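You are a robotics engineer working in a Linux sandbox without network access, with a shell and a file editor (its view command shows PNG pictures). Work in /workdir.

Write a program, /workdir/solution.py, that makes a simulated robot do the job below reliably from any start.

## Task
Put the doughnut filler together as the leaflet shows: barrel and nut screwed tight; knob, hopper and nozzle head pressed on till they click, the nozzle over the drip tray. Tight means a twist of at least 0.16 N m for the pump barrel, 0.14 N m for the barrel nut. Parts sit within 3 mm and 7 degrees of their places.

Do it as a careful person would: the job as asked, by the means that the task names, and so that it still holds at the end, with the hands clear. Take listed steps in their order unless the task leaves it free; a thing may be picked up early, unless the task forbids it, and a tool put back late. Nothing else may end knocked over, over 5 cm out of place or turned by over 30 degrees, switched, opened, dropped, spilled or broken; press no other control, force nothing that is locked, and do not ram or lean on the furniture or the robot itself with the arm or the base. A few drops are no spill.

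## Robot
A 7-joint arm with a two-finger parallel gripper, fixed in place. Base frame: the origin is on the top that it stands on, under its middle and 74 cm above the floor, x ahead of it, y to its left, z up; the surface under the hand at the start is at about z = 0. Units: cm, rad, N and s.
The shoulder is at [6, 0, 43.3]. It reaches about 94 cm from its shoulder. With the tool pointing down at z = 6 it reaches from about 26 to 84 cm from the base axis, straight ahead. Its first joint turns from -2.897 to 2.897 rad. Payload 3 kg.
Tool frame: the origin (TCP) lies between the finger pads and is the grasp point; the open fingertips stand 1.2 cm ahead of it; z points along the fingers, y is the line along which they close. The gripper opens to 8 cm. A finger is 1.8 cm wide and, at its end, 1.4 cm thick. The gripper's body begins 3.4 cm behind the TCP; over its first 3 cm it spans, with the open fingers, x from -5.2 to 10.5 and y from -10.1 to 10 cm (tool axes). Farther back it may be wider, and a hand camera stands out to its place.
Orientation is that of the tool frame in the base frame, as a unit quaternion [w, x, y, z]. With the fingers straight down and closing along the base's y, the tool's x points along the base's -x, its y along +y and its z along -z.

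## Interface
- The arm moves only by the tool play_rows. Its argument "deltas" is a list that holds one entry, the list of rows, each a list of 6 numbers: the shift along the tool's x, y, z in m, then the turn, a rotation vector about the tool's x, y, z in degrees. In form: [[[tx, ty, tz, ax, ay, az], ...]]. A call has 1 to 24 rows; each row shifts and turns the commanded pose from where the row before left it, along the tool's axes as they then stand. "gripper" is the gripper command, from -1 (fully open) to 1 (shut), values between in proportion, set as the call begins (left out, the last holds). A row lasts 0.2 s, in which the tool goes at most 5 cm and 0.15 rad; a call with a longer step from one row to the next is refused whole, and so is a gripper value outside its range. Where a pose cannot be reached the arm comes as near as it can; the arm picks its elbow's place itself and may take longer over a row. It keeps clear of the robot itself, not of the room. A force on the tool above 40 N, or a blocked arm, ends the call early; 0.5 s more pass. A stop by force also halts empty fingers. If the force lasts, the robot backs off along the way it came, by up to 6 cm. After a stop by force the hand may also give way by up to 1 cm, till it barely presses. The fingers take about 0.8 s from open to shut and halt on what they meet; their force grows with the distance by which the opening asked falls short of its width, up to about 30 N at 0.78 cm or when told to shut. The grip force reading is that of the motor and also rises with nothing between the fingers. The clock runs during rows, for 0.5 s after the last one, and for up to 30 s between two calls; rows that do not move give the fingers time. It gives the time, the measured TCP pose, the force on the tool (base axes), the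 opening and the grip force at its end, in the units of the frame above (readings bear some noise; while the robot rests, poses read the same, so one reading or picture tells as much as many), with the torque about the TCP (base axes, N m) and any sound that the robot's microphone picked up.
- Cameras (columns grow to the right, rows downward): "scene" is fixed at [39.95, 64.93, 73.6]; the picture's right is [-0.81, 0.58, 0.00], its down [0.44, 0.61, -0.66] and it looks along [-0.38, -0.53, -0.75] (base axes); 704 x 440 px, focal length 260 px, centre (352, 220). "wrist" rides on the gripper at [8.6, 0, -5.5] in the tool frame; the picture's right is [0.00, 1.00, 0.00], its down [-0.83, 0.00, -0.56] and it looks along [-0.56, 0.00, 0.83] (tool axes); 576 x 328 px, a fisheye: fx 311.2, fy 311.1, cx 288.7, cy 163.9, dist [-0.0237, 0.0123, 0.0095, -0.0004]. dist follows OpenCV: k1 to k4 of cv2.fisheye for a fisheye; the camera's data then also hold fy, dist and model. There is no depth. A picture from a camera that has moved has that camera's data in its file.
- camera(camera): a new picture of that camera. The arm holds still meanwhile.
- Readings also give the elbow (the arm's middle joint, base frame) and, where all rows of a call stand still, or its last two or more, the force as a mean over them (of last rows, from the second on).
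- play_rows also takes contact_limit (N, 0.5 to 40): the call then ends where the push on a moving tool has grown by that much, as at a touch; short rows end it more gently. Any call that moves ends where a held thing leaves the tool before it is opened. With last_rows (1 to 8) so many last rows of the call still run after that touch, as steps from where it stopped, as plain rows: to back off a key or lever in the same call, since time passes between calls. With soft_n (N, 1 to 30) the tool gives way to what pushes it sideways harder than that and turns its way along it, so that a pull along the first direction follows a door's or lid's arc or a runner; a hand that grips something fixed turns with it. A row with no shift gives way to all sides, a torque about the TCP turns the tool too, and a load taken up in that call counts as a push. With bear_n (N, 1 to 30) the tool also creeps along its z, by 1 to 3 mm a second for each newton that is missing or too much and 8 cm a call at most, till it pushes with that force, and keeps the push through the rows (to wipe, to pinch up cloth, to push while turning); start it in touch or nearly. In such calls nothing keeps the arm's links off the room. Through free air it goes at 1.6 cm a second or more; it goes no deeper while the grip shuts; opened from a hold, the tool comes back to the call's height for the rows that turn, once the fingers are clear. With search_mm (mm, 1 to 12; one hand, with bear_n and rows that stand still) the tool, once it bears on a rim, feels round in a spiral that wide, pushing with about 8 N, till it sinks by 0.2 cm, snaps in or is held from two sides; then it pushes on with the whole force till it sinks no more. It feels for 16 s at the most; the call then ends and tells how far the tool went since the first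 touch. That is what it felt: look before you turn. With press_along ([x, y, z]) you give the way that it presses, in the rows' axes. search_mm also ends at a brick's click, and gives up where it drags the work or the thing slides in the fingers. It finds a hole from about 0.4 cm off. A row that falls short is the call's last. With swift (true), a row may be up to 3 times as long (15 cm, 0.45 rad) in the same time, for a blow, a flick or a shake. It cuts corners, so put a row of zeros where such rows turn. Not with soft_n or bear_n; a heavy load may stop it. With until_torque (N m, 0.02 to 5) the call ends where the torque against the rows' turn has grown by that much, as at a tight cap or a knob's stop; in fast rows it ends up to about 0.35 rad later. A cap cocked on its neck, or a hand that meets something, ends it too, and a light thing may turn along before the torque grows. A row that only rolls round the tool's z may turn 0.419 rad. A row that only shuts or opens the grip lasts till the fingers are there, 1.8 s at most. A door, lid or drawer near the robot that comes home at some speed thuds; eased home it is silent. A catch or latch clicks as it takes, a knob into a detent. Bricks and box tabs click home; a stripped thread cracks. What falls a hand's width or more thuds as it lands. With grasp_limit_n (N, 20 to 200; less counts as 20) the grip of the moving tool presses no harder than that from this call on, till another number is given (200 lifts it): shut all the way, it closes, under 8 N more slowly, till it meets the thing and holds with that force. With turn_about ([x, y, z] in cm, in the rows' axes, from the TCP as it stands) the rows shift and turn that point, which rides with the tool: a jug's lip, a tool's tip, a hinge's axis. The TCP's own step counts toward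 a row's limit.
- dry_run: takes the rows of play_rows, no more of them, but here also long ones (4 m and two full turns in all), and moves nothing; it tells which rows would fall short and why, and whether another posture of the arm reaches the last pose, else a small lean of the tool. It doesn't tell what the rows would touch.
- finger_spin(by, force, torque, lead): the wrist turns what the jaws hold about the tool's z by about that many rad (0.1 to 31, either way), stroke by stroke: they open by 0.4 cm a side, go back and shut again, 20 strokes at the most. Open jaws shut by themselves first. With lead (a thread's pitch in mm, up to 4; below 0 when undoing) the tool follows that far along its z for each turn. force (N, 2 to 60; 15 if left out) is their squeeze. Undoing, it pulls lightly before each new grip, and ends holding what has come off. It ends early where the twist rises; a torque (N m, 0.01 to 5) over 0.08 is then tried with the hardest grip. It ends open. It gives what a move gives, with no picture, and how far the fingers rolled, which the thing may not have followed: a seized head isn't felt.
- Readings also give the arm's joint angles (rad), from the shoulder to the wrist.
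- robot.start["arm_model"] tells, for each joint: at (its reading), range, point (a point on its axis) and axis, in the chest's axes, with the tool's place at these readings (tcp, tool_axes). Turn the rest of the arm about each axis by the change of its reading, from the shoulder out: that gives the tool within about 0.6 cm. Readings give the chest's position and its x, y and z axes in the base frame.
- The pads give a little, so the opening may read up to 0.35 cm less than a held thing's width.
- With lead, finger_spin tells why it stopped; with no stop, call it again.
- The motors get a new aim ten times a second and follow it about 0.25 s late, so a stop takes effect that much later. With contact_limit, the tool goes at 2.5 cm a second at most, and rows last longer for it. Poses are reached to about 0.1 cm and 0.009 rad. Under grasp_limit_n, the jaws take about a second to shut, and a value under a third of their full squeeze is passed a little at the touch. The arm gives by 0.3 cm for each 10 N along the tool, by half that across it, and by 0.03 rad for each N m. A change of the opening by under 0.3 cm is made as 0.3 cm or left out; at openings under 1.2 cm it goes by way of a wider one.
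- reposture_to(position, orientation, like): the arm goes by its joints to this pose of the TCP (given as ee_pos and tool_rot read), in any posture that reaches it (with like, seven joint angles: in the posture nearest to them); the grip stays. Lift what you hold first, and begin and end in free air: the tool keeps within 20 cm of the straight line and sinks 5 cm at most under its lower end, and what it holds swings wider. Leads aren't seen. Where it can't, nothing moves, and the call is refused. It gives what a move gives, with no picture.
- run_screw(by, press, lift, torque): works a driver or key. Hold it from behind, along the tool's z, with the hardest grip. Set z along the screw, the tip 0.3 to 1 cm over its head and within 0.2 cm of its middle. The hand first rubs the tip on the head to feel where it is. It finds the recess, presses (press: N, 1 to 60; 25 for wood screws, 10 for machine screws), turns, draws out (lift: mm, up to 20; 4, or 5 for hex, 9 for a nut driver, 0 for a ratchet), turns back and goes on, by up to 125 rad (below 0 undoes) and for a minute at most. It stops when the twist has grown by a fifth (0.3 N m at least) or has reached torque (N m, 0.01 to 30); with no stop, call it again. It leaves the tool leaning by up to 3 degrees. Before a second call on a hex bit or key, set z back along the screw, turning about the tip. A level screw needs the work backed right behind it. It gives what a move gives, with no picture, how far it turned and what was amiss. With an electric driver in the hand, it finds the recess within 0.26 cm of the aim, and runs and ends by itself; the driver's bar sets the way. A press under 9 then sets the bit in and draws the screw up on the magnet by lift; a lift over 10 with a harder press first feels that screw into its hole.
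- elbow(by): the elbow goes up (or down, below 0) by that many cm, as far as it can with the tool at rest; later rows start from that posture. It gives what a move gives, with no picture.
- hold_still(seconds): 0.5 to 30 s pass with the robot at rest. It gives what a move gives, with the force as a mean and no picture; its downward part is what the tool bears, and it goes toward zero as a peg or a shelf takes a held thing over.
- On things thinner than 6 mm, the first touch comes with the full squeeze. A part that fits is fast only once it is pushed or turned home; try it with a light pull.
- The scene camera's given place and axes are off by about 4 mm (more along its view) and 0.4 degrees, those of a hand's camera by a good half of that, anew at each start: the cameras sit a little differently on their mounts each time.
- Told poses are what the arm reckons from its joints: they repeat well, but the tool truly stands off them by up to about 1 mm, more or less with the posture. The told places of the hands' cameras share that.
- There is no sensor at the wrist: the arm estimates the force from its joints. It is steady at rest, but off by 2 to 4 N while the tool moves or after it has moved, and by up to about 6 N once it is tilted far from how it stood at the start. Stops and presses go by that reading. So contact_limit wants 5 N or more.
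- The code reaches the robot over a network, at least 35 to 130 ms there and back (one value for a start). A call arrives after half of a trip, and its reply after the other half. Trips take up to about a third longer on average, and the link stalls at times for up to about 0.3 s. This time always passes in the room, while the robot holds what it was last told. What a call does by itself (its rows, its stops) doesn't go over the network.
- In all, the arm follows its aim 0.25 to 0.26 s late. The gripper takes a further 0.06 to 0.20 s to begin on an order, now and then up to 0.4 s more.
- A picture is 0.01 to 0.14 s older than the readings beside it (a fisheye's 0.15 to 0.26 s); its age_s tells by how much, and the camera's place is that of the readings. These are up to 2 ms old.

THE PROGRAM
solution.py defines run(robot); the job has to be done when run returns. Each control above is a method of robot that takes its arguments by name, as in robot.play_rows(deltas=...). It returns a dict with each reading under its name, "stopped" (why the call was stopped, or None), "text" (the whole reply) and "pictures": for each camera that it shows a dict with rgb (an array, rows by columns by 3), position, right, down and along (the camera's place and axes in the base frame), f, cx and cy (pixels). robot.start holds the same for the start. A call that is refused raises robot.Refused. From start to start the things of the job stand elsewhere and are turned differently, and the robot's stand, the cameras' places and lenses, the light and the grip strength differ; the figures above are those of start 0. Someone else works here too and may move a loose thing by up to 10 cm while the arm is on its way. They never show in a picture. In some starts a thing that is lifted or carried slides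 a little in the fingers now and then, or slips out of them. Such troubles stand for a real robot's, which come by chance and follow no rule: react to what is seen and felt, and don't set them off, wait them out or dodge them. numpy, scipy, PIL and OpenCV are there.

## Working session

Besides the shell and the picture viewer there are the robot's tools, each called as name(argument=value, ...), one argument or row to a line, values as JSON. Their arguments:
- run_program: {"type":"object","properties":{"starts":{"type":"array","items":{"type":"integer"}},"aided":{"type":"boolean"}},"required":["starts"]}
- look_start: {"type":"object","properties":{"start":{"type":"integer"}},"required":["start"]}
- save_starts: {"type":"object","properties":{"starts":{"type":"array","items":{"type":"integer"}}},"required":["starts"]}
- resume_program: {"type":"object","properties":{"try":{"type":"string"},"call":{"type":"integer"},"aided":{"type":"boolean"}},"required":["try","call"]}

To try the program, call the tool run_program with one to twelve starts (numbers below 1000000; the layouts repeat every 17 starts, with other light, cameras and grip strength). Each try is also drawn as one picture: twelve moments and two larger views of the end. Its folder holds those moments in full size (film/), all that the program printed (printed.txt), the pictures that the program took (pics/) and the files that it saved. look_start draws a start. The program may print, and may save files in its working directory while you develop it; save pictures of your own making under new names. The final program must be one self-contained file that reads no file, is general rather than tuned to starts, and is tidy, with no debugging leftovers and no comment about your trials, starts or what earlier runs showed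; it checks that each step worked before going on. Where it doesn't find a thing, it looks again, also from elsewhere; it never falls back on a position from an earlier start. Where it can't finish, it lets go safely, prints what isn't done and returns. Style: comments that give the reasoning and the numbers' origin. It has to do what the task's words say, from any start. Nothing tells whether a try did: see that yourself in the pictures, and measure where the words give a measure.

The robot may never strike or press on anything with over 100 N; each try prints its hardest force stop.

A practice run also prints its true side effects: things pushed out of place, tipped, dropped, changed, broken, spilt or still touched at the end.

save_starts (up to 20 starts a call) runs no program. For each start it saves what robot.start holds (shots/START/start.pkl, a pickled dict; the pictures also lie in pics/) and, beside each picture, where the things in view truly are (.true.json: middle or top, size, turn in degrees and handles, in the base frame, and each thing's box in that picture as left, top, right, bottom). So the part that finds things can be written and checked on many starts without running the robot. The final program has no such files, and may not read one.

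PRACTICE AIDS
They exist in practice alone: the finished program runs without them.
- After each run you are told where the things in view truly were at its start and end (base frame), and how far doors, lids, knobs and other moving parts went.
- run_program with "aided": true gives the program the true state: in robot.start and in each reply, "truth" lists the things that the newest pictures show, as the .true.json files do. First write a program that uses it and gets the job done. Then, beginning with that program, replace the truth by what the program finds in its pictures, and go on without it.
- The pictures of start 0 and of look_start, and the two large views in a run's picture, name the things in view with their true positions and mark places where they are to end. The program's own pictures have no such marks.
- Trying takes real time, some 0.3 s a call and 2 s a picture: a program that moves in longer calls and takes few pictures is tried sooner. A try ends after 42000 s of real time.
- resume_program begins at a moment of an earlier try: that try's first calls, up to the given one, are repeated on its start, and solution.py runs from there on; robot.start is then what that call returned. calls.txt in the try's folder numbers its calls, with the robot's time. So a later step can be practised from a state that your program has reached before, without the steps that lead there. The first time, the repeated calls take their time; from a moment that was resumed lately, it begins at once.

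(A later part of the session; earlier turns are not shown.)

```bash
cd /workdir && wc -l dev/src/*.py && cat dev/src/k_job.py
```

```text
  107 dev/src/a_head.py
   80 dev/src/b_kin.py
  161 dev/src/c_view.py
  199 dev/src/d_shapes.py
   90 dev/src/e_fit.py
  147 dev/src/f_find.py
  178 dev/src/g_room.py
  107 dev/src/h_arm.py
  175 dev/src/i_place.py
  111 dev/src/j_grip.py
  322 dev/src/k_job.py
 1677 total
# ------------------------------------------------------------ moving parts

def resting_poses(shape, rest, spot):
    poses = turned_about(shape.resting(rest, spot), EZ, spot)
    if abs(rest[2, 2]) > 0.99:
        return poses
    return [p for pose in poses[::2] for p in lookalikes(shape, pose)[::12]]


class Handler:
    """Takes parts up, carries them and sets them down."""

    def __init__(self, arm, work):
        self.arm, self.work = arm, work
        self.thing = self.apparent = None       # the part last taken up, and how it looked in the hand

    def pick(self, thing, plan):
        arm, shape, grip, way = self.arm, thing.shape, plan.grip, plan.pick
        arm.grip(grip.opening, grasp_limit_n=200)
        arm.travel(self.work.room(), way)
        for stop in (way.tool.shifted(EZ * 3), way.tool):
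            if not self.work.shows(arm.look(), thing):
                raise Trouble("it is no longer where it was seen")
            arm.line(stop, contact_limit=10)
            if arm.pose.gap(stop)[0] > 0.4:
                raise Trouble("the hand did not get down to it")
        # A full grip would fold a seal ring; 9 mm under its size holds it with about 3 N.
        arm.grip(grip.width - 0.9 if shape is SEAL else 0)
        if shape is not SEAL and (arm.width < 0.1 or abs(arm.width - grip.width) > 0.45):
            raise Trouble(f"the fingers shut to {arm.width:.1f} cm, not {grip.width:.1f} cm")
        pose = way.tool @ grip.tool.inverse
        arm.held = Held(shape, arm.pose.inverse @ pose)
        self.thing, thing.pose = thing, None
        # One picture misjudges depth, but later ones err alike: compared with it they show a slide.
        spread = [0.3, 0.05, 0.3, 0.005, 0.05, 0.005]
        self.apparent = arm.pose.inverse @ fit(shape, pose, [arm.look()], spread, 0.5, arm.pose.R)
        arm.move(way.top)

    def check_hold(self):
        """Looks whether the part is still in the fingers, and allows for its sliding down in them."""
        arm = self.arm
        shape, expected = arm.held.shape, arm.pose @ self.apparent
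        match, rise = fit_height(shape, expected, [arm.look()], -1.5, 0.3)
        if match < SEEN and shape is SEAL:      # the opening tells nothing about a soft ring
            arm.held = None
            raise Slipped("it is no longer in the fingers")
        if match > SEEN and abs(rise) > 0.2:
            self.apparent = arm.pose.inverse @ expected.shifted(EZ * rise)
            arm.held = Held(shape, arm.pose.inverse @ (arm.pose @ arm.held.pose).shifted(EZ * rise))

    def carry(self, way, goal, height):
        """Brings the held part to height cm above goal; gives the tool's pose that puts it there."""
        arm = self.arm
        arm.travel(self.work.room(), way)
        self.check_hold()
        tool = goal @ arm.held.pose.inverse
        arm.move(tool.shifted(EZ * height))
        return tool

    def release(self, pose, way):
        arm = self.arm
        arm.held, self.thing.pose = None, pose
        arm.grip(arm.width + 1.1)
        arm.rise(max(4, way.top.p[2] - arm.aim.p[2]))

    def set_down(self, way, goal):
        tool = self.carry(way, goal, 1.8)
        self.arm.line(tool.shifted(-EZ * 0.4), 1.0, contact_limit=5)
        self.release(goal, way)

    def stage(self, thing, rests):
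        """A plan that puts the part on a free spot, in the first of these rests that can be had."""
        room = self.work.room(thing)
        spots = list(islice(room.free_spots(thing.middle), 3))
        for rest, spot in product(rests, spots):
            plan = plan_move(thing.shape, room, thing.pose, room, resting_poses(thing.shape, rest, spot), 4)
            if plan.grip:
                return plan
        return NO_PLAN

    def fetch(self, thing, seat, height):
        """Takes a part up so that it can go straight down onto its seat from height cm above.

        One that lies, or stands awkwardly, is first stood up on a free spot: it is then seen
        and held more exactly.
        """
        shape, work = thing.shape, self.work
        goals = turned_about(seat, EZ, seat.p) if shape.round else [seat]
        for _ in range(5):
            work.locate(thing)
            room, goal_room = work.room(thing), work.room(thing, work=seat.p)
            plan = direct = plan_move(shape, room, thing.pose, goal_room, goals, height)
            if direct.cost > 2.5:
                aside = self.stage(thing, shape.rests[:1])
                if aside.cost < direct.cost + 2 and plan_move(shape, room, aside.goal, goal_room, goals, height,
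                                                              direct.cost - 2).grip:
                    plan = aside
            if not plan.grip:
                plan = self.stage(thing, shape.rests[1:])
            if not plan.grip:
                raise Trouble("there is no way to take hold of it")
            self.pick(thing, plan)
            if plan is direct:
                return plan
            self.set_down(plan.place, plan.goal)
        raise Trouble("it could not be stood up")

    def retreat(self):
        """After trouble: puts a held part aside, and brings the open hand up into free air."""
        arm, room = self.arm, self.work.room()
        if not arm.held:
            arm.grip(arm.width + 1.1)
        near = [t for t in self.work.fitted if np.linalg.norm((t.pose.p - arm.pose.p)[:2]) < 6]
        top = max([SAFE_HEIGHT] + [t.pose.p[2] + t.shape.height + 1 for t in near])
        arm.line(arm.aim.shifted(EZ * max(0.5, top - room.lowest(arm.aim, arm.held))), contact_limit=25)
        if arm.held:
            shape, in_hand = arm.held
            for rest, spot in product(shape.rests, islice(room.free_spots(arm.pose.p), 3)):
                tools = [pose @ in_hand.inverse for pose in resting_poses(shape, rest, spot)]
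                way = best_approach(room, tools, arm.width + 1, 4, arm.held)
                if way.tool:
                    return self.set_down(way, way.tool @ in_hand)


# ------------------------------------------------------------------ the job

# Heights (cm) of a part's underside: at which it clears what it goes onto, under which it has
# surely entered, down to which the fingers take it, and at its seat.
Step = namedtuple("Step", "shape port clear entered lowest seat")
STEPS = [Step(VALVE, INLET, 7.4, 6.3, 5.2, 5.2), Step(VALVE, OUTLET, 7.4, 6.3, 5.2, 5.2),
         Step(SEAL, INLET, 8.8, 7.9, 7.0, 5.2), Step(SEAL, OUTLET, 8.8, 7.9, 7.0, 5.2),
         Step(BARREL, PUMP, 6.55, 6.2, 5.85, 5.25), Step(SPRING, PUMP, 13.75, 12.0, 10.9, 6.45),
         Step(PISTON, PUMP, 13.75, 12.3, 11.5, 11.5), Step(NUT, PUMP, 20.5, 14.2, 13.3, 12.7),
         Step(DOSE, PUMP, 20.5, 18.0, 16.9, 14.3), Step(KNOB, PUMP, 20.5, 20.1, 19.65, 19.5),
         Step(HOPPER, INLET, 8.8, 6.9, 6.3, 6.1), Step(NOZZLE, OUTLET, 8.8, 7.1, 6.8, 6.1),
         Step(LID, INLET, 17.1, 16.7, 16.3, 16.3)]
PITCH, THREAD = 0.2, 6 * np.pi      # both threads take three turns of 2 mm


class Job:
    """Fits the parts, one step after the other."""

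    def __init__(self, robot):
        self.arm = Arm(robot)
        self.work = Workplace(self.arm)
        self.handler = Handler(self.arm, self.work)

    def seat(self, step):
        return self.work.base.pose @ Pose([*step.port[:2], step.seat])

    def insert(self, step, thing):
        """Puts the part on its port as far as it goes in the fingers, and lets go."""
        arm = self.arm
        goal = self.seat(step).shifted(EZ * (step.lowest - step.seat))
        height = step.clear + 1.5 - step.lowest
        plan = self.handler.fetch(thing, goal, height)
        tool = self.handler.carry(plan.place, plan.goal, height)
        if step.shape is SEAL:      # once it is round the valve, let it spring back nearly round
            arm.line(tool.shifted(EZ * 0.9), contact_limit=6)
            arm.grip(4.25)
        for feels_left in (2, 1, 0):
            arm.line(arm.aim.shifted(EZ * (tool.p[2] - 0.4 - arm.aim.p[2])), 1.2, contact_limit=6)
            if arm.pose.p[2] - tool.p[2] < step.entered - step.lowest:
                break
            if not feels_left:
                raise Trouble(f"it stuck {arm.pose.p[2] - tool.p[2]:.1f} cm too high")
            arm.bear(10, 1, search_mm=5)
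        if step.shape in (KNOB, NOZZLE) and "snap" not in arm.heard:
            arm.bear(28, 1.6)
        self.handler.release(self.seat(step), plan.place)

    def reach(self, seat, height, width, leans=(0.0,)):
        """Brings the fingertips, opened to width, to this height over a seat."""
        room, best = self.work.room(work=seat.p), NO_APPROACH
        for lean in leans:
            tool = Pose([*seat.p[:2], height], hand_axes(0, lean)) @ Pose([-PAD * np.sign(lean), 0, -1.2])
            way = best_approach(room, turned_about(tool, EZ, seat.p), width, 2.5, limit=best.cost - 8 * abs(lean))
            best = way if way.tool and way.cost < best.cost - 8 * abs(lean) else best
        if not best.tool:
            raise Trouble("the hand cannot get over it")
        self.arm.grip(width)
        self.arm.travel(self.work.room(), best)
        self.arm.move(best.tool)
        return best

    def press(self, seat, top, width, force):
        """Pushes down with the fingertips from 1 cm over top; gives the height that they got to."""
        arm = self.arm
        way = self.reach(seat, top + 1, width, (0.0, 0.15, -0.15, 0.3, -0.3))
        arm.line(way.tool.shifted(-EZ * 3.5), 1.2, contact_limit=5)
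        arm.bear(force, 3)
        reached = top + 1 + arm.pose.p[2] - way.tool.p[2]
        arm.move(way.top)
        return reached

    def screw_barrel(self, seat):
        arm = self.arm
        way = self.reach(seat, seat.p[2] + 6.7, 5.2)
        for _ in range(3):
            arm.read(arm.robot.finger_spin(by=THREAD + 3, force=20, torque=0.4, lead=10 * PITCH))
            arm.aim = arm.pose
            if arm.stopped:
                break
        tight = "torque asked for" in arm.stopped
        arm.grip(5.2)
        arm.rise(way.top.p[2] - arm.aim.p[2])
        if not tight:
            raise Trouble("it did not get tight")

    def nut_stroke(self, seat):
        """The widest easy turn of a hand that leans 43 degrees to pass the piston rod."""
        room, kinematics = self.work.room(work=seat.p), self.arm.kinematics
        least, best = np.inf, None
        for first in spaced(0, 2 * np.pi, 0.25):
            poses = [Pose(seat.p + EZ * (1.15 - 0.035 * angle), hand_axes(first - angle, -0.75)) @ Pose([0, 0, -0.3])
                     for angle in np.arange(25) * 0.1]
            way = room.approach(poses[0], 6.2, 3)
            q, worst = way.posture, way.cost
            for count, pose in enumerate(poses):
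                if worst >= least:
                    break
                before, (q, strain) = q, kinematics.nearest(q, pose)
                jump = np.inf if count and np.abs(q - before).max() > 0.3 else 0
                worst = max(worst, strain + jump + crowding(min(room.hand_gap(pose, 6.2), room.arm_gap(q))))
                if count > 3 and worst + 30 / count < least:
                    least, best = worst + 30 / count, (way, poses[:count + 1])
        if not best:
            raise Trouble("there is no room to turn it")
        return best

    def screw_nut(self, seat):
        arm = self.arm
        way, stroke = self.nut_stroke(seat)
        arm.grip(6.2)
        arm.travel(self.work.room(), way)
        arm.move(way.tool)
        turned, tight = 0.0, False
        while not tight and turned < 2 * THREAD:
            arm.grip(0, grasp_limit_n=20)
            if abs(arm.width - 4.9) > 0.4:
                raise Trouble("it is not between the fingers")
            slack, at = arm.twist, 0
            quick = int(np.clip((THREAD - 1.2 - turned) / 0.1, 0, len(stroke) - 1))
            if quick:
                arm.follow(stroke[1:quick + 1])
                at = quick
            while at < len(stroke) - 1 and arm.twist - slack < 0.35:
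                arm.move(stroke[int(at)].toward(stroke[int(at) + 1], at % 1 + 0.5))
                at += 0.5
            wound = arm.twist
            arm.grip(6.2)
            tight, turned = wound - arm.twist > 0.28, turned + 0.1 * at
            arm.follow(stroke[int(at)::-1])
        arm.move(way.top)
        if not tight:
            raise Trouble("it did not get tight")

    def fasten(self, step):
        seat, shape = self.seat(step), step.shape
        if shape is SEAL:
            # The fingertips pass the 3 cm stub by 2 mm and ride on the ring.
            if self.press(seat, step.clear, 3.4, 28) > step.seat + shape.height + 0.25:
                raise Trouble("it did not go down its stub")
        elif shape is BARREL:
            self.screw_barrel(seat)
        elif shape is NUT:
            self.screw_nut(seat)
        elif shape in (KNOB, HOPPER, NOZZLE):
            for force in (24, 30):
                if "snap" not in self.arm.heard:
                    self.press(seat, step.lowest + shape.height, 8 if shape is HOPPER else 0, force)
            if "snap" not in self.arm.heard:
                raise Trouble("it did not click")

    def make_way(self):
        """Puts aside the parts that the growing filler would shut in."""
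        work, handler = self.work, self.handler
        filler = [Thing(step.shape, self.seat(step)) for step in STEPS]
        for thing in work.known():
            if thing.loose:
                before = filler[:[step.shape for step in STEPS].index(thing.shape)]
                later = pick_cost(thing, Room(self.arm.kinematics, work.table, work.known(thing) + before))
                if later > 5 and pick_cost(thing, work.room(thing)) < later - 2:
                    work.locate(thing)
                    plan = handler.stage(thing, thing.shape.rests)
                    if plan.grip:
                        handler.pick(thing, plan)
                        handler.set_down(plan.place, plan.goal)

    def fit_part(self, step):
        work, placed = self.work, False
        thing = min((t for t in work.loose() if t.shape is step.shape), key=lambda t: t.pose.tilt if t.pose else 4)
        for _ in range(4):
            try:
                if not placed:
                    self.arm.heard = ""
                    self.insert(step, thing)
                match, height = work.sight_on(thing, self.seat(step), step.clear - step.seat)
                placed = match > SEEN and step.seat + height < step.entered + 0.3
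                if not placed:
                    raise Trouble("it is not seen in its place")
                self.fasten(step)
                thing.loose = False
                work.fitted.append(thing)
                return True
            except Trouble as trouble:
                print(f"{step.shape.name}: {trouble}")
                if isinstance(trouble, Slipped):
                    thing.pose = Pose(self.arm.pose.p * [1, 1, 0])
                self.handler.retreat()
                if "nowhere" in str(trouble): return False

    def assemble(self):
        self.arm.rise(max(0, 32 - self.arm.aim.p[2]))
        self.work.take_stock()
        self.make_way()
        for step in STEPS:
            if not self.fit_part(step): return


def run(robot):
    Job(robot).assemble()
```

```bash
cd /workdir && cat dev/src/a_head.py dev/src/h_arm.py
```

```text
"""Assembles the doughnut filler in the order of its leaflet."""
import heapq
from collections import namedtuple
from itertools import islice, product

import cv2
import numpy as np
from scipy.spatial import cKDTree
from scipy.spatial.transform import Rotation

EX, EY, EZ = np.eye(3)


class Trouble(Exception):
    """A step did not work; the text says what was seen or felt."""


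# ---------------------------------------------------------------- geometry

def unit(v):
    v = np.asarray(v, float)
    return v / (np.linalg.norm(v, axis=-1, keepdims=True) + 1e-12)


def turn(vector):
    return Rotation.from_rotvec(vector).as_matrix()


def turn_vector(matrix):
    return Rotation.from_matrix(matrix).as_rotvec()


def angle_between(a, b):
    return float(np.arctan2(np.linalg.norm(np.cross(a, b)), np.dot(a, b)))


def swing(a, b):
    """The shortest rotation that takes direction a to direction b."""
    return turn(unit(np.cross(a, b)) * angle_between(a, b))


def wrap(angle):
    return (angle + np.pi) % (2 * np.pi) - np.pi


def spaced(low, high, step):
    """Middles of equal cells, about step wide, between low and high."""
    count = max(1, int(round((high - low) / step)))
    return low + (np.arange(count) + 0.5) * (high - low) / count


def heading(angle):
    return np.stack([np.cos(angle), np.sin(angle), np.zeros_like(angle)], -1)


def bearing(v):
    return np.arctan2(v[..., 1], v[..., 0])


class Pose:
    """A rigid placement: position p (cm) and axes R (columns)."""

    def __init__(self, p=(0, 0, 0), R=np.eye(3)):
        self.p, self.R = np.array(p, float), np.array(R, float)

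    def __matmul__(self, other):
        return Pose(self.p + self.R @ other.p, self.R @ other.R)

    @property
    def inverse(self):
        return Pose(-self.p @ self.R, self.R.T)

    @property
    def axis(self):
        return self.R[:, 2]

    @property
    def tilt(self):
        return angle_between(self.axis, EZ)

    def place(self, points):
        return np.asarray(points, float) @ self.R.T + self.p

    def local(self, points):
        return (points - self.p) @ self.R

    def shifted(self, shift):
        return Pose(self.p + shift, self.R)

    def turned(self, rotation, about):
        return Pose(about + rotation @ (self.p - about), rotation @ self.R)

    def toward(self, other, share):
        return Pose(self.p + share * (other.p - self.p),
                    self.R @ turn(share * turn_vector(self.R.T @ other.R)))

    def gap(self, other):
        """Distance and angle to another pose."""
        return (np.linalg.norm(other.p - self.p),
                np.linalg.norm(turn_vector(self.R.T @ other.R)))


def hand_axes(yaw, pitch=0.0):
    """Fingers down, camera looking along yaw; pitch > 0 lowers the camera's side."""
    return turn(EZ * yaw) @ np.diag([-1.0, 1, -1]) @ turn(-EY * pitch)


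# ------------------------------------------------------------------ the arm

class Slipped(Trouble):
    """The held part has left the fingers."""


class Arm:
    """Moves the hand and keeps the newest readings.

    Rows count from the commanded pose, which the readings only scatter around; aim follows it.
    """

    def __init__(self, robot):
        self.robot, self.kinematics = robot, Kinematics(robot.start)
        self.mount = Pose()     # the hand camera's true place, seen from its told one
        self.held, self.heard = None, ""
        self.read(robot.start)
        self.aim = self.pose
        self.camera = self.pose.inverse @ View(robot.start["pictures"]["wrist"]).camera

    def read(self, reply):
        w, x, y, z = reply["tool_rot"]
        self.pose = Pose(reply["ee_pos"], Rotation.from_quat([x, y, z, w]).as_matrix())
        self.joints, self.width = np.array(reply["joint angles"]), reply["width"]
        self.twist, self.stopped = reply["moment"][2], reply.get("stopped") or ""
        self.heard += str(reply.get("heard", ""))
        if self.stopped:
            self.aim = self.pose
        if self.held and (self.width < 0.06 or "left the tool" in self.stopped):
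            self.held = None
            raise Slipped("it slipped out of the fingers")

    def follow(self, path, **options):
        """Goes through the poses, one a row; tells whether it got to the last."""
        for first in range(0, len(path), 24):
            poses = [self.aim, *path[first:first + 24]]
            steps = [a.inverse @ b for a, b in zip(poses, poses[1:])]
            rows = [np.r_[step.p / 100, np.degrees(turn_vector(step.R))].tolist() for step in steps]
            self.aim = poses[-1]
            self.read(self.robot.play_rows(deltas=[rows], **options))
            if self.stopped or self.pose.gap(self.aim)[0] > 1.3:    # 40 N bend the arm by 1.2 cm
                return False
        return True

    def line(self, goal, speed=10.0, **options):
        """Goes straight to goal at speed (cm/s); tells whether it got there."""
        start = self.aim
        distance, angle = start.gap(goal)
        count = int(max(distance / (0.2 * speed), angle / 0.1)) + 1
        arrived = self.follow([start.toward(goal, (i + 1) / count) for i in range(count)], **options)
        if "on the row's line" in self.stopped:
            self.aim = start.toward(goal, (self.pose.p - start.p) @ (goal.p - start.p) / (distance ** 2 + 1e-4))
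        return arrived

    def move(self, goal, speed=10.0):
        """A straight move through what should be free air."""
        if not self.line(goal, speed):
            raise Trouble(f"the arm did not get through: {self.stopped or 'it fell short'}")

    def rise(self, height, speed=10.0):
        return self.line(self.aim.shifted(EZ * height), speed)

    def grip(self, width, **options):
        command = float(np.clip(1 - width / 4, -1, 1))
        self.read(self.robot.play_rows(deltas=[[[0.0] * 6]], gripper=command, **options))

    def bear(self, force, seconds, **options):
        """Pushes straight down with a steady force (N), following what gives way."""
        self.read(self.robot.play_rows(deltas=[[[0.0] * 6] * round(5 * seconds)], bear_n=force,
                                       press_along=(-self.pose.R[2]).tolist(), **options))
        self.aim = self.pose

    def swing(self, posture, goal=None, halvings=4):
        """Turns the joints evenly to a posture; a long or refused move is made in halves."""
        goal, middle = goal or self.kinematics.tool(posture), (self.joints + posture) / 2
        if np.linalg.norm(self.kinematics.tool(middle).p - (self.pose.p + goal.p) / 2) < 12:
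            x, y, z, w = Rotation.from_matrix(goal.R).as_quat().tolist()
            try:
                reply = self.robot.reposture_to(position=goal.p.tolist(), orientation=[w, x, y, z],
                                                like=posture.tolist())
            except self.robot.Refused:
                reply = None
            if reply:
                self.aim = goal
                self.read(reply)
                if self.stopped:
                    raise Trouble(f"the arm was stopped: {self.stopped}")
                return
        if not halvings:
            self.move(goal)
            return
        self.swing(middle, None, halvings - 1)
        self.swing(posture, goal, halvings - 1)

    def travel(self, room, approach):
        """From free air to the top of an approach."""
        *between, last = room.route(self.joints, approach.posture, self.width, self.held)
        for posture in between:
            self.swing(posture)
        self.swing(last, approach.top)

    def look(self):
        view = View(self.robot.camera(camera="wrist")["pictures"]["wrist"], self.pose, self.width)
        view.camera = view.camera @ self.mount
        return view
```

```bash
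cd /workdir && cat dev/src/g_room.py dev/src/i_place.py
```

```text
# ------------------------------------------------------------ keeping clear

class Thing:
    """Something in the room; its pose is None while it is lost."""

    def __init__(self, shape, pose=None, loose=True):
        self.shape, self.pose, self.loose = shape, pose, loose
        self.leads = []     # places where it may be, not yet looked at closely

    @property
    def middle(self):
        return self.pose.place(self.shape.middle)


Held = namedtuple("Held", "shape pose")     # the pose is in the tool frame
# A straight way down from top to tool, and the arm's posture at the top.
Approach = namedtuple("Approach", "cost tool top posture")
NO_APPROACH = Approach(np.inf, None, None, None)

# The tallest part is 11.5 cm high on a mat, so above this height a moved part cannot be struck.
SAFE_HEIGHT = 12.5
AMPLE = 3.0     # more room than this is worth nothing
# Capsules (link, end, end, radius) round the arm, measured in the scene camera's pictures.
ARM_CAPSULES = [(0, (0, -6, 0), (0, 6, 0), 6.0), (1, (0, 0, -30), (0, 0, -18), 6.0),
                (1, (0, 7, -18), (0, 7.5, 0), 5.0), (2, (0, 0, 0), (-8.8, 0, 0), 5.5),
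                (3, (0, 0, -14), (0, 0, -25), 4.8)]


def crowding(gap):
    """The cost of having only this much room."""
    return np.inf if gap < 0.15 else 1.5 / gap - 1.5 / AMPLE


class Room:
    """Plans the arm's moves between the given things."""

    def __init__(self, kinematics, table, things, work=None):
        """work: a point; the fittings on the upright line through it are meant to be touched."""
        self.kinematics, self.table, self.work = kinematics, table, work
        self.steps = [(t.pose, piece.ends) for t in things if t.shape in (MAT, BASE)
                      for piece in t.shape.pieces if isinstance(piece, Block)]
        solid = [t for t in things if t.shape is not MAT]
        self.points = np.vstack([t.pose.place(t.shape.cloud) for t in solid])
        # The robot keeps off its own stand by itself, and would fall short of a nearer pose.
        self.margin = np.concatenate([[1.0 * (t.shape is STAND)] * len(t.shape.cloud) for t in solid])
        if work is not None:
            keep = (np.linalg.norm((self.points - work)[:, :2], axis=1) > 2.8) | (self.points[:, 2] < DECK + 0.1)
            self.points, self.margin = self.points[keep], self.margin[keep]
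        self.tree = cKDTree(self.points)

    def around(self, point, radius):
        near = self.tree.query_ball_point(point, radius + AMPLE + 1, return_sorted=False)
        return self.points[near], self.margin[near]

    def ground(self, points):
        """The height of the table, mat or base under the points."""
        height = np.zeros(points.shape[:-1])
        for pose, (low, high) in self.steps:
            local = pose.local(points)[..., :2]
            height = np.maximum(height, high[2] * ((local > low[:2] - 0.15) & (local < high[:2] + 0.15)).all(-1))
        return height

    def free_spots(self, near):
        """Level places with room round them, in easy reach; the best first."""
        spots = grid([-50, -70], [75, 70], 2.0).reshape(-1, 3)
        out = np.linalg.norm((spots - self.kinematics.shoulder)[:, :2], axis=1)
        ground = self.ground(spots[:, None] + 5 * heading(spaced(0, 2 * np.pi, 0.4)))
        room = np.minimum(cKDTree(self.points[:, :2]).query(spots[:, :2])[0], self.table.room(spots) - 6)
        merit = np.minimum(room, 13) - 0.3 * np.maximum(np.abs(out - 50), 8) - 0.04 * np.linalg.norm(spots - near, axis=1)
        merit[(np.ptp(ground, axis=1) > 0) | (room < 7) | (out < 33) | (out > 72)] = -np.inf
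        while merit.max() > -np.inf:
            i = merit.argmax()
            yield spots[i] + EZ * ground[i, 0]
            merit[np.linalg.norm(spots - spots[i], axis=1) < 8] = -np.inf

    def wall_gap(self, points):
        """Walls and windows begin some 4 cm beyond the table, except where the robot stands."""
        out = np.linalg.norm((points - self.kinematics.shoulder)[..., :2], axis=-1)
        return np.maximum(self.table.room(points) + 3, 34 - out).min()

    def hand_gap(self, tool, width, held=None):
        fingers = finger_boxes(width)
        corners = tool.place(np.vstack([BODY_CORNERS, *box_corners(fingers)]))
        body, tips = slice(len(BODY_CORNERS)), slice(len(BODY_CORNERS), None)
        # Only the fingertips may come near the ground; it is known well, so their gap counts more.
        ground = self.ground(corners)
        height = corners[:, 2] - ground
        gap = min(AMPLE, height[body].min(), 0.8 + 10 * height[tips].min(), self.wall_gap(corners))
        if gap > 0:
            points, margin = self.around(tool.place([0, 0, -7]), 13.5)
            local = tool.local(points)
            above = points[:, 2] > min(ground[tips].max() + 0.1, corners[:, 2].min())
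            gap = (body_gaps(local) - margin).min(initial=gap)
            gap = box_gaps(local[above & (np.abs(local[:, 0]) < 4)], fingers).min(initial=gap)
        if held and gap > 0:
            pose = tool @ held.pose
            points, margin = self.around(pose.place(held.shape.middle), held.shape.reach)
            gap = (held.shape.tree.query(pose.local(points))[0] - margin).min(initial=gap)
        return gap

    def arm_gap(self, q):
        links, gap = self.kinematics.links(q), AMPLE
        for link, *ends, radius in ARM_CAPSULES:
            a, b = ends = links[link].place(ends)
            points, margin = self.around((a + b) / 2, np.linalg.norm(b - a) / 2 + radius)
            along = np.clip((points - a) @ (b - a) / ((b - a) @ (b - a)), 0, 1)
            gaps = np.linalg.norm(points - a - along[:, None] * (b - a), axis=1) - margin
            gap = min(gap, gaps.min(initial=min(ends[:, 2].min(), self.wall_gap(ends))) - radius)
        return gap

    @staticmethod
    def lowest(tool, held=None):
        """The height of the lowest point of the hand and its load."""
        low = tool.place(np.vstack([BODY_CORNERS, *box_corners(finger_boxes(8))]))[:, 2].min()
        return min(low, (tool @ held.pose).place(held.shape.cloud)[:, 2].min()) if held else low

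    def approach(self, tool, width, least, held=None, limit=np.inf):
        """The best way down to a tool pose: from the safe height, else from least cm above it."""
        most = max(least, SAFE_HEIGHT - self.lowest(tool, held))
        tight = 0.0
        for rise in np.arange(0, most + 0.1, 3.0):
            tight = max(tight, crowding(self.hand_gap(tool.shifted(EZ * rise), width)))
            if tight >= limit:
                return NO_APPROACH
        best = NO_APPROACH
        for rise in np.linspace(most, least, 1 + int((most - least + 2) / 3)):
            low = 0.3 * (most - rise)
            if tight + low >= min(limit, best.cost):
                break
            q, strain = self.kinematics.postures([tool.shifted(EZ * rise * k) for k in (1, 0.5, 0)])
            if tight + low + strain < min(limit, best.cost):
                cost = tight + low + strain + crowding(min(self.arm_gap(q[0]), self.arm_gap(q[2])))
                if cost < best.cost:
                    best = Approach(cost, tool, tool.shifted(EZ * rise), q[0])
        return best

    def sweep_cost(self, start, end, width, held):
        """The risk of a move on which the joints turn evenly: little room, or low over the table."""
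        steps = 2 + int(np.abs(end - start) @ [60, 60, 45, 50, 25, 25, 12] / 4)    # levers in cm
        cost, before = 0.0, self.kinematics.tool(start)
        for q in np.linspace(start, end, steps + 1)[1:-1]:
            tool = self.kinematics.tool(q)
            low = self.lowest(tool, held)
            cost += 4 * crowding(min(self.hand_gap(tool, width, held), self.arm_gap(q), low - 0.5))
            cost += 0.3 * max(0, SAFE_HEIGHT - 0.7 - low) * np.linalg.norm((tool.p - before.p)[:2])
            if cost == np.inf:
                break
            before = tool
        return cost

    def route(self, start, end, width, held):
        """Postures that lead from start to end, by way of higher ones where that is safer."""
        nodes = [start, end]
        for q in (start, end):
            tool = self.kinematics.tool(q)
            # An easy posture with the hand pointing down, 38 cm out from the shoulder and 40 cm up.
            nodes.append(np.array([bearing(tool.p - self.kinematics.shoulder), -0.45, 0, 2.65, 0, 0.94, q[6]]))
            for rise in (5, 12, 20):
                raised, strain = self.kinematics.nearest(q, tool.shifted(EZ * rise))
                if np.linalg.norm(raised - q) + 0.1 * strain < 2:
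                    nodes.append(raised)
        queue, reached = [(0.0, True, [0])], set()
        while queue:
            cost, checked, path = heapq.heappop(queue)
            if path[-1] in reached or cost == np.inf:
                continue
            if not checked:     # a leg's risk is worked out only once it matters
                risk = self.sweep_cost(nodes[path[-2]], nodes[path[-1]], width, held)
                heapq.heappush(queue, (cost + risk, True, path))
            elif path[-1] == 1:
                return [nodes[i] for i in path[1:]]
            else:
                reached.add(path[-1])
                for i, q in enumerate(nodes):
                    heapq.heappush(queue, (cost + 1 + np.abs(q - nodes[path[-1]]).max(), False, path + [i]))
        raise Trouble("there is no clear way for the arm")


# ------------------------------------------------------------ looking round

# Scores of a fit: bare table and wrong things stay under LIKELY, a clear sight is above SURE.
LIKELY, SURE = 0.33, 0.5
SEEN = 0.45     # a thing that is there shows 0.6 of its edges or more, an empty place about 0.3


class Workplace:
    """What is known of the things on the table, and the looking that finds it out."""

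    def __init__(self, arm):
        self.arm = arm
        self.table = Table(View(arm.robot.start["pictures"]["scene"]))
        # Big and plain things come first: what they cover cannot then be taken for a small one.
        self.things = [Thing(STAND, Pose(), loose=False)]
        self.things += [Thing(shape, loose=False) for shape in (LEAFLET, BASE, MAT, MAT)]
        self.things += [Thing(shape) for shape in (LID, HOPPER, BARREL, SEAL, SEAL, DOSE, NOZZLE, PISTON,
                                                   NUT, KNOB, SPRING, VALVE, VALVE)]
        self.base, self.fitted = self.things[2], []

    def loose(self):
        return [t for t in self.things if t.loose]

    def known(self, *without):
        return [t for t in self.things if t.pose and t not in without]

    def room(self, *without, work=None):
        return Room(self.arm.kinematics, self.table, self.known(*without), work)

    def search(self, views, thing):
        """A search among the other things; mats and what lies on them do not rule each other out."""
        others = [t for t in self.known(thing) if t.shape is not MAT or thing.shape is MAT]
        return Search(views, self.table, [(t.shape, t.pose) for t in others])

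    def survey(self):
        """Pictures of the whole table from two arcs, with the hand above the leaflet's 27 cm."""
        arm, views = self.arm, []
        foot = arm.kinematics.shoulder * [1, 1, 0]
        for radii, pitch, angles in (([35], -0.5, range(-90, 91, 30)), (range(62, 45, -2), -0.25, range(100, -101, -20))):
            across = self.table.pose.R[:, self.table.half.argmin()]
            ahead = bearing(across * np.sign(across @ (self.table.pose.p - foot)))
            for yaw in ahead + np.radians(angles):
                room = self.room()
                for radius in radii:
                    tool = Pose(foot + heading(yaw) * radius + EZ * 32, hand_axes(yaw, pitch))
                    approach = room.approach(tool, arm.width, 0)
                    if approach.cost < 1:
                        arm.travel(room, approach)
                        views.append(arm.look())
                        self.table.add(views[-1])
                        break
        return views

    def look_at(self, thing, target, earlier=(), pitches=(0.15, -0.15, -0.45)):
        """A clear, close picture of a point of a thing, from another side than the earlier ones."""
        arm, room, options = self.arm, self.room(), []
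        others = self.room(thing)
        for rank, pitch in enumerate(pitches):
            for yaw in spaced(0, 2 * np.pi, 0.35):
                tool = Pose(R=hand_axes(yaw, pitch))
                camera = tool @ arm.camera
                tool = tool.shifted(target - camera.p)
                nearest = max(18, (room.lowest(tool) - SAFE_HEIGHT) / camera.axis[2])
                sight = others.tree.query(target - camera.axis * np.arange(2.5, nearest)[:, None])[0].min()
                alike = sum(ramp(angle_between(camera.axis, unit(target - v.camera.p)), 0.8, 0) for v in earlier)
                options += [(0.5 * rank + 3 * ramp(sight, 2.0, 0.7) + 4 * alike + extra / 6,
                             tool.shifted(-camera.axis * (nearest + extra))) for extra in (0, 6, 12)]
        best, least = None, np.inf
        for cost, tool in sorted(options, key=lambda option: option[0]):
            approach = room.approach(tool, arm.width, 0, limit=least - cost)
            if approach.tool:
                cost += approach.cost + 0.3 * np.abs(approach.posture - arm.joints).max()
                if cost < least:
                    best, least = approach, cost
        if best is None:
            raise Trouble(f"the {thing.shape.name} cannot be looked at from anywhere")
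        arm.travel(room, best)
        return arm.look()

    def identify(self, things, views):
        """Looks for these things all over the table."""
        for thing in things:
            thing.pose = None
        for thing in things:
            thing.leads = self.search(views, thing).find(thing.shape)
            thing.pose = thing.leads[0].pose if thing.leads else None

    def take_stock(self):
        views = self.survey()
        self.identify([t for t in self.things if t.shape in (LEAFLET, BASE, MAT)], views)
        if not self.base.pose:
            raise Trouble("the filler base is nowhere to be seen")
        self.measure_base()
        for view in views:
            view.camera = view.camera @ self.arm.mount
        self.identify(self.loose(), views)
        for thing in self.loose():
            if not thing.leads or thing.leads[0].score < SURE:
                self.locate(thing)

    def measure_base(self):
        """Fits the base and the camera's true place on the hand: views from all sides must agree."""
        base, before, views = self.base, self.base.pose, []
        for i in range(6):
            port = base.pose.place((INLET, PUMP, OUTLET)[i % 3])
            views.append(self.look_at(base, port, views, (0.2, -0.1) if i % 2 else (-0.3, 0)))
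            views[-1].screens = self.fitted
        for reach in (0.8, 0.3):
            flat = Pose(base.pose.p * [1, 1, 0], turn(EZ * bearing(base.pose.R[:, 0])))
            sighting = Sighting(BASE, flat, views, [0.5, 0.5, 0.005, 1e-4, 1e-4, 0.03])
            (base.pose,), error = fit_together([sighting], reach, [0.3] * 3 + [0.005] * 3)
            self.arm.mount = self.arm.mount @ error
            for view in views:
                view.camera = view.camera @ error
        for thing in self.fitted:
            thing.pose = base.pose @ before.inverse @ thing.pose

    def settled(self, shape, pose, views):
        """The pose fitted anew; a part that all but stands upright is known to stand flat."""
        if pose.tilt > 0.06:
            return fit(shape, pose, views, [0.2, 0.2, 0.1, 0.03, 0.03, 0.1], 0.2)
        ground = self.room().ground(pose.place(shape.cloud[shape.cloud[:, 2] == 0]))
        height = min(set(ground), key=lambda z: abs(z - pose.p[2]))
        flat = Pose([*pose.place(shape.middle)[:2], height], swing(pose.axis, EZ) @ pose.R)
        return fit(shape, flat, views, [0.2, 0.2, 0.002, 1e-4, 1e-4, 0.1], 0.2)

    def inspect(self, thing, guess, again=True):
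        """The part's best fit in close pictures of a place, taken from three sides."""
        shape, views = thing.shape, []
        target = guess.place(shape.middle)
        for _ in range(3):
            views.append(self.look_at(thing, target, views))
        search = self.search(views, thing)
        found = [search.refine(shape, guess), *search.find(shape, target, 2 + shape.reach / 3)]
        if max(f.score for f in found) < SURE:
            found += search.find(shape, target, 14)
        best = max(found, key=lambda f: f.score + 0.05 * (f.pose.tilt < 0.35))
        if again and np.linalg.norm(best.pose.place(shape.middle) - target) > 3 and best.score > LIKELY / 2:
            return self.inspect(thing, best.pose, again=False)
        return Found(best.score, self.settled(shape, best.pose, views))

    def locate(self, thing):
        """Finds a part exactly: where it was last seen, else at other likely places, else anywhere."""
        for attempt in range(2):
            if attempt or not thing.pose:
                self.identify(self.loose(), self.survey())
            best, visited = Found(0.0, None), []
            for guess in filter(None, [thing.pose] + [lead.pose for lead in thing.leads]):
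                place = guess.place(thing.shape.middle)
                if best.score < SURE and len(visited) < 3 and all(np.linalg.norm(place - p) > 5 for p in visited):
                    visited.append(place)
                    best = max(best, self.inspect(thing, guess), key=lambda f: f.score)
            thing.leads = []
            if best.score > LIKELY:
                thing.pose = best.pose
                return
        raise Trouble("it is nowhere to be seen")

    def shows(self, view, thing):
        """Whether a view shows a thing within 4 mm of where it is thought to be."""
        view.screens = [t for t in self.known(thing) if t.shape is not MAT]
        if len(outline(thing.shape, thing.pose, view).points) < 20:
            return True     # hidden from here, so nothing speaks against it
        pose = fit(thing.shape, thing.pose, [view], [0.3, 0.3, 0.01, 0.003, 0.003, 0.02], 0.4)
        return edge_match(thing.shape, pose, [view]) > SEEN and pose.gap(thing.pose)[0] < 0.4

    def sight_on(self, thing, seat, highest):
        """How well two pictures show a part on the upright line through its seat, and how high."""
        views = []
        for _ in range(2):
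            views.append(self.look_at(thing, seat.place(1.5 * thing.shape.middle), views))
            views[-1].screens = [self.base, *self.fitted]
        return fit_height(thing.shape, seat, views, -0.2, highest)
```

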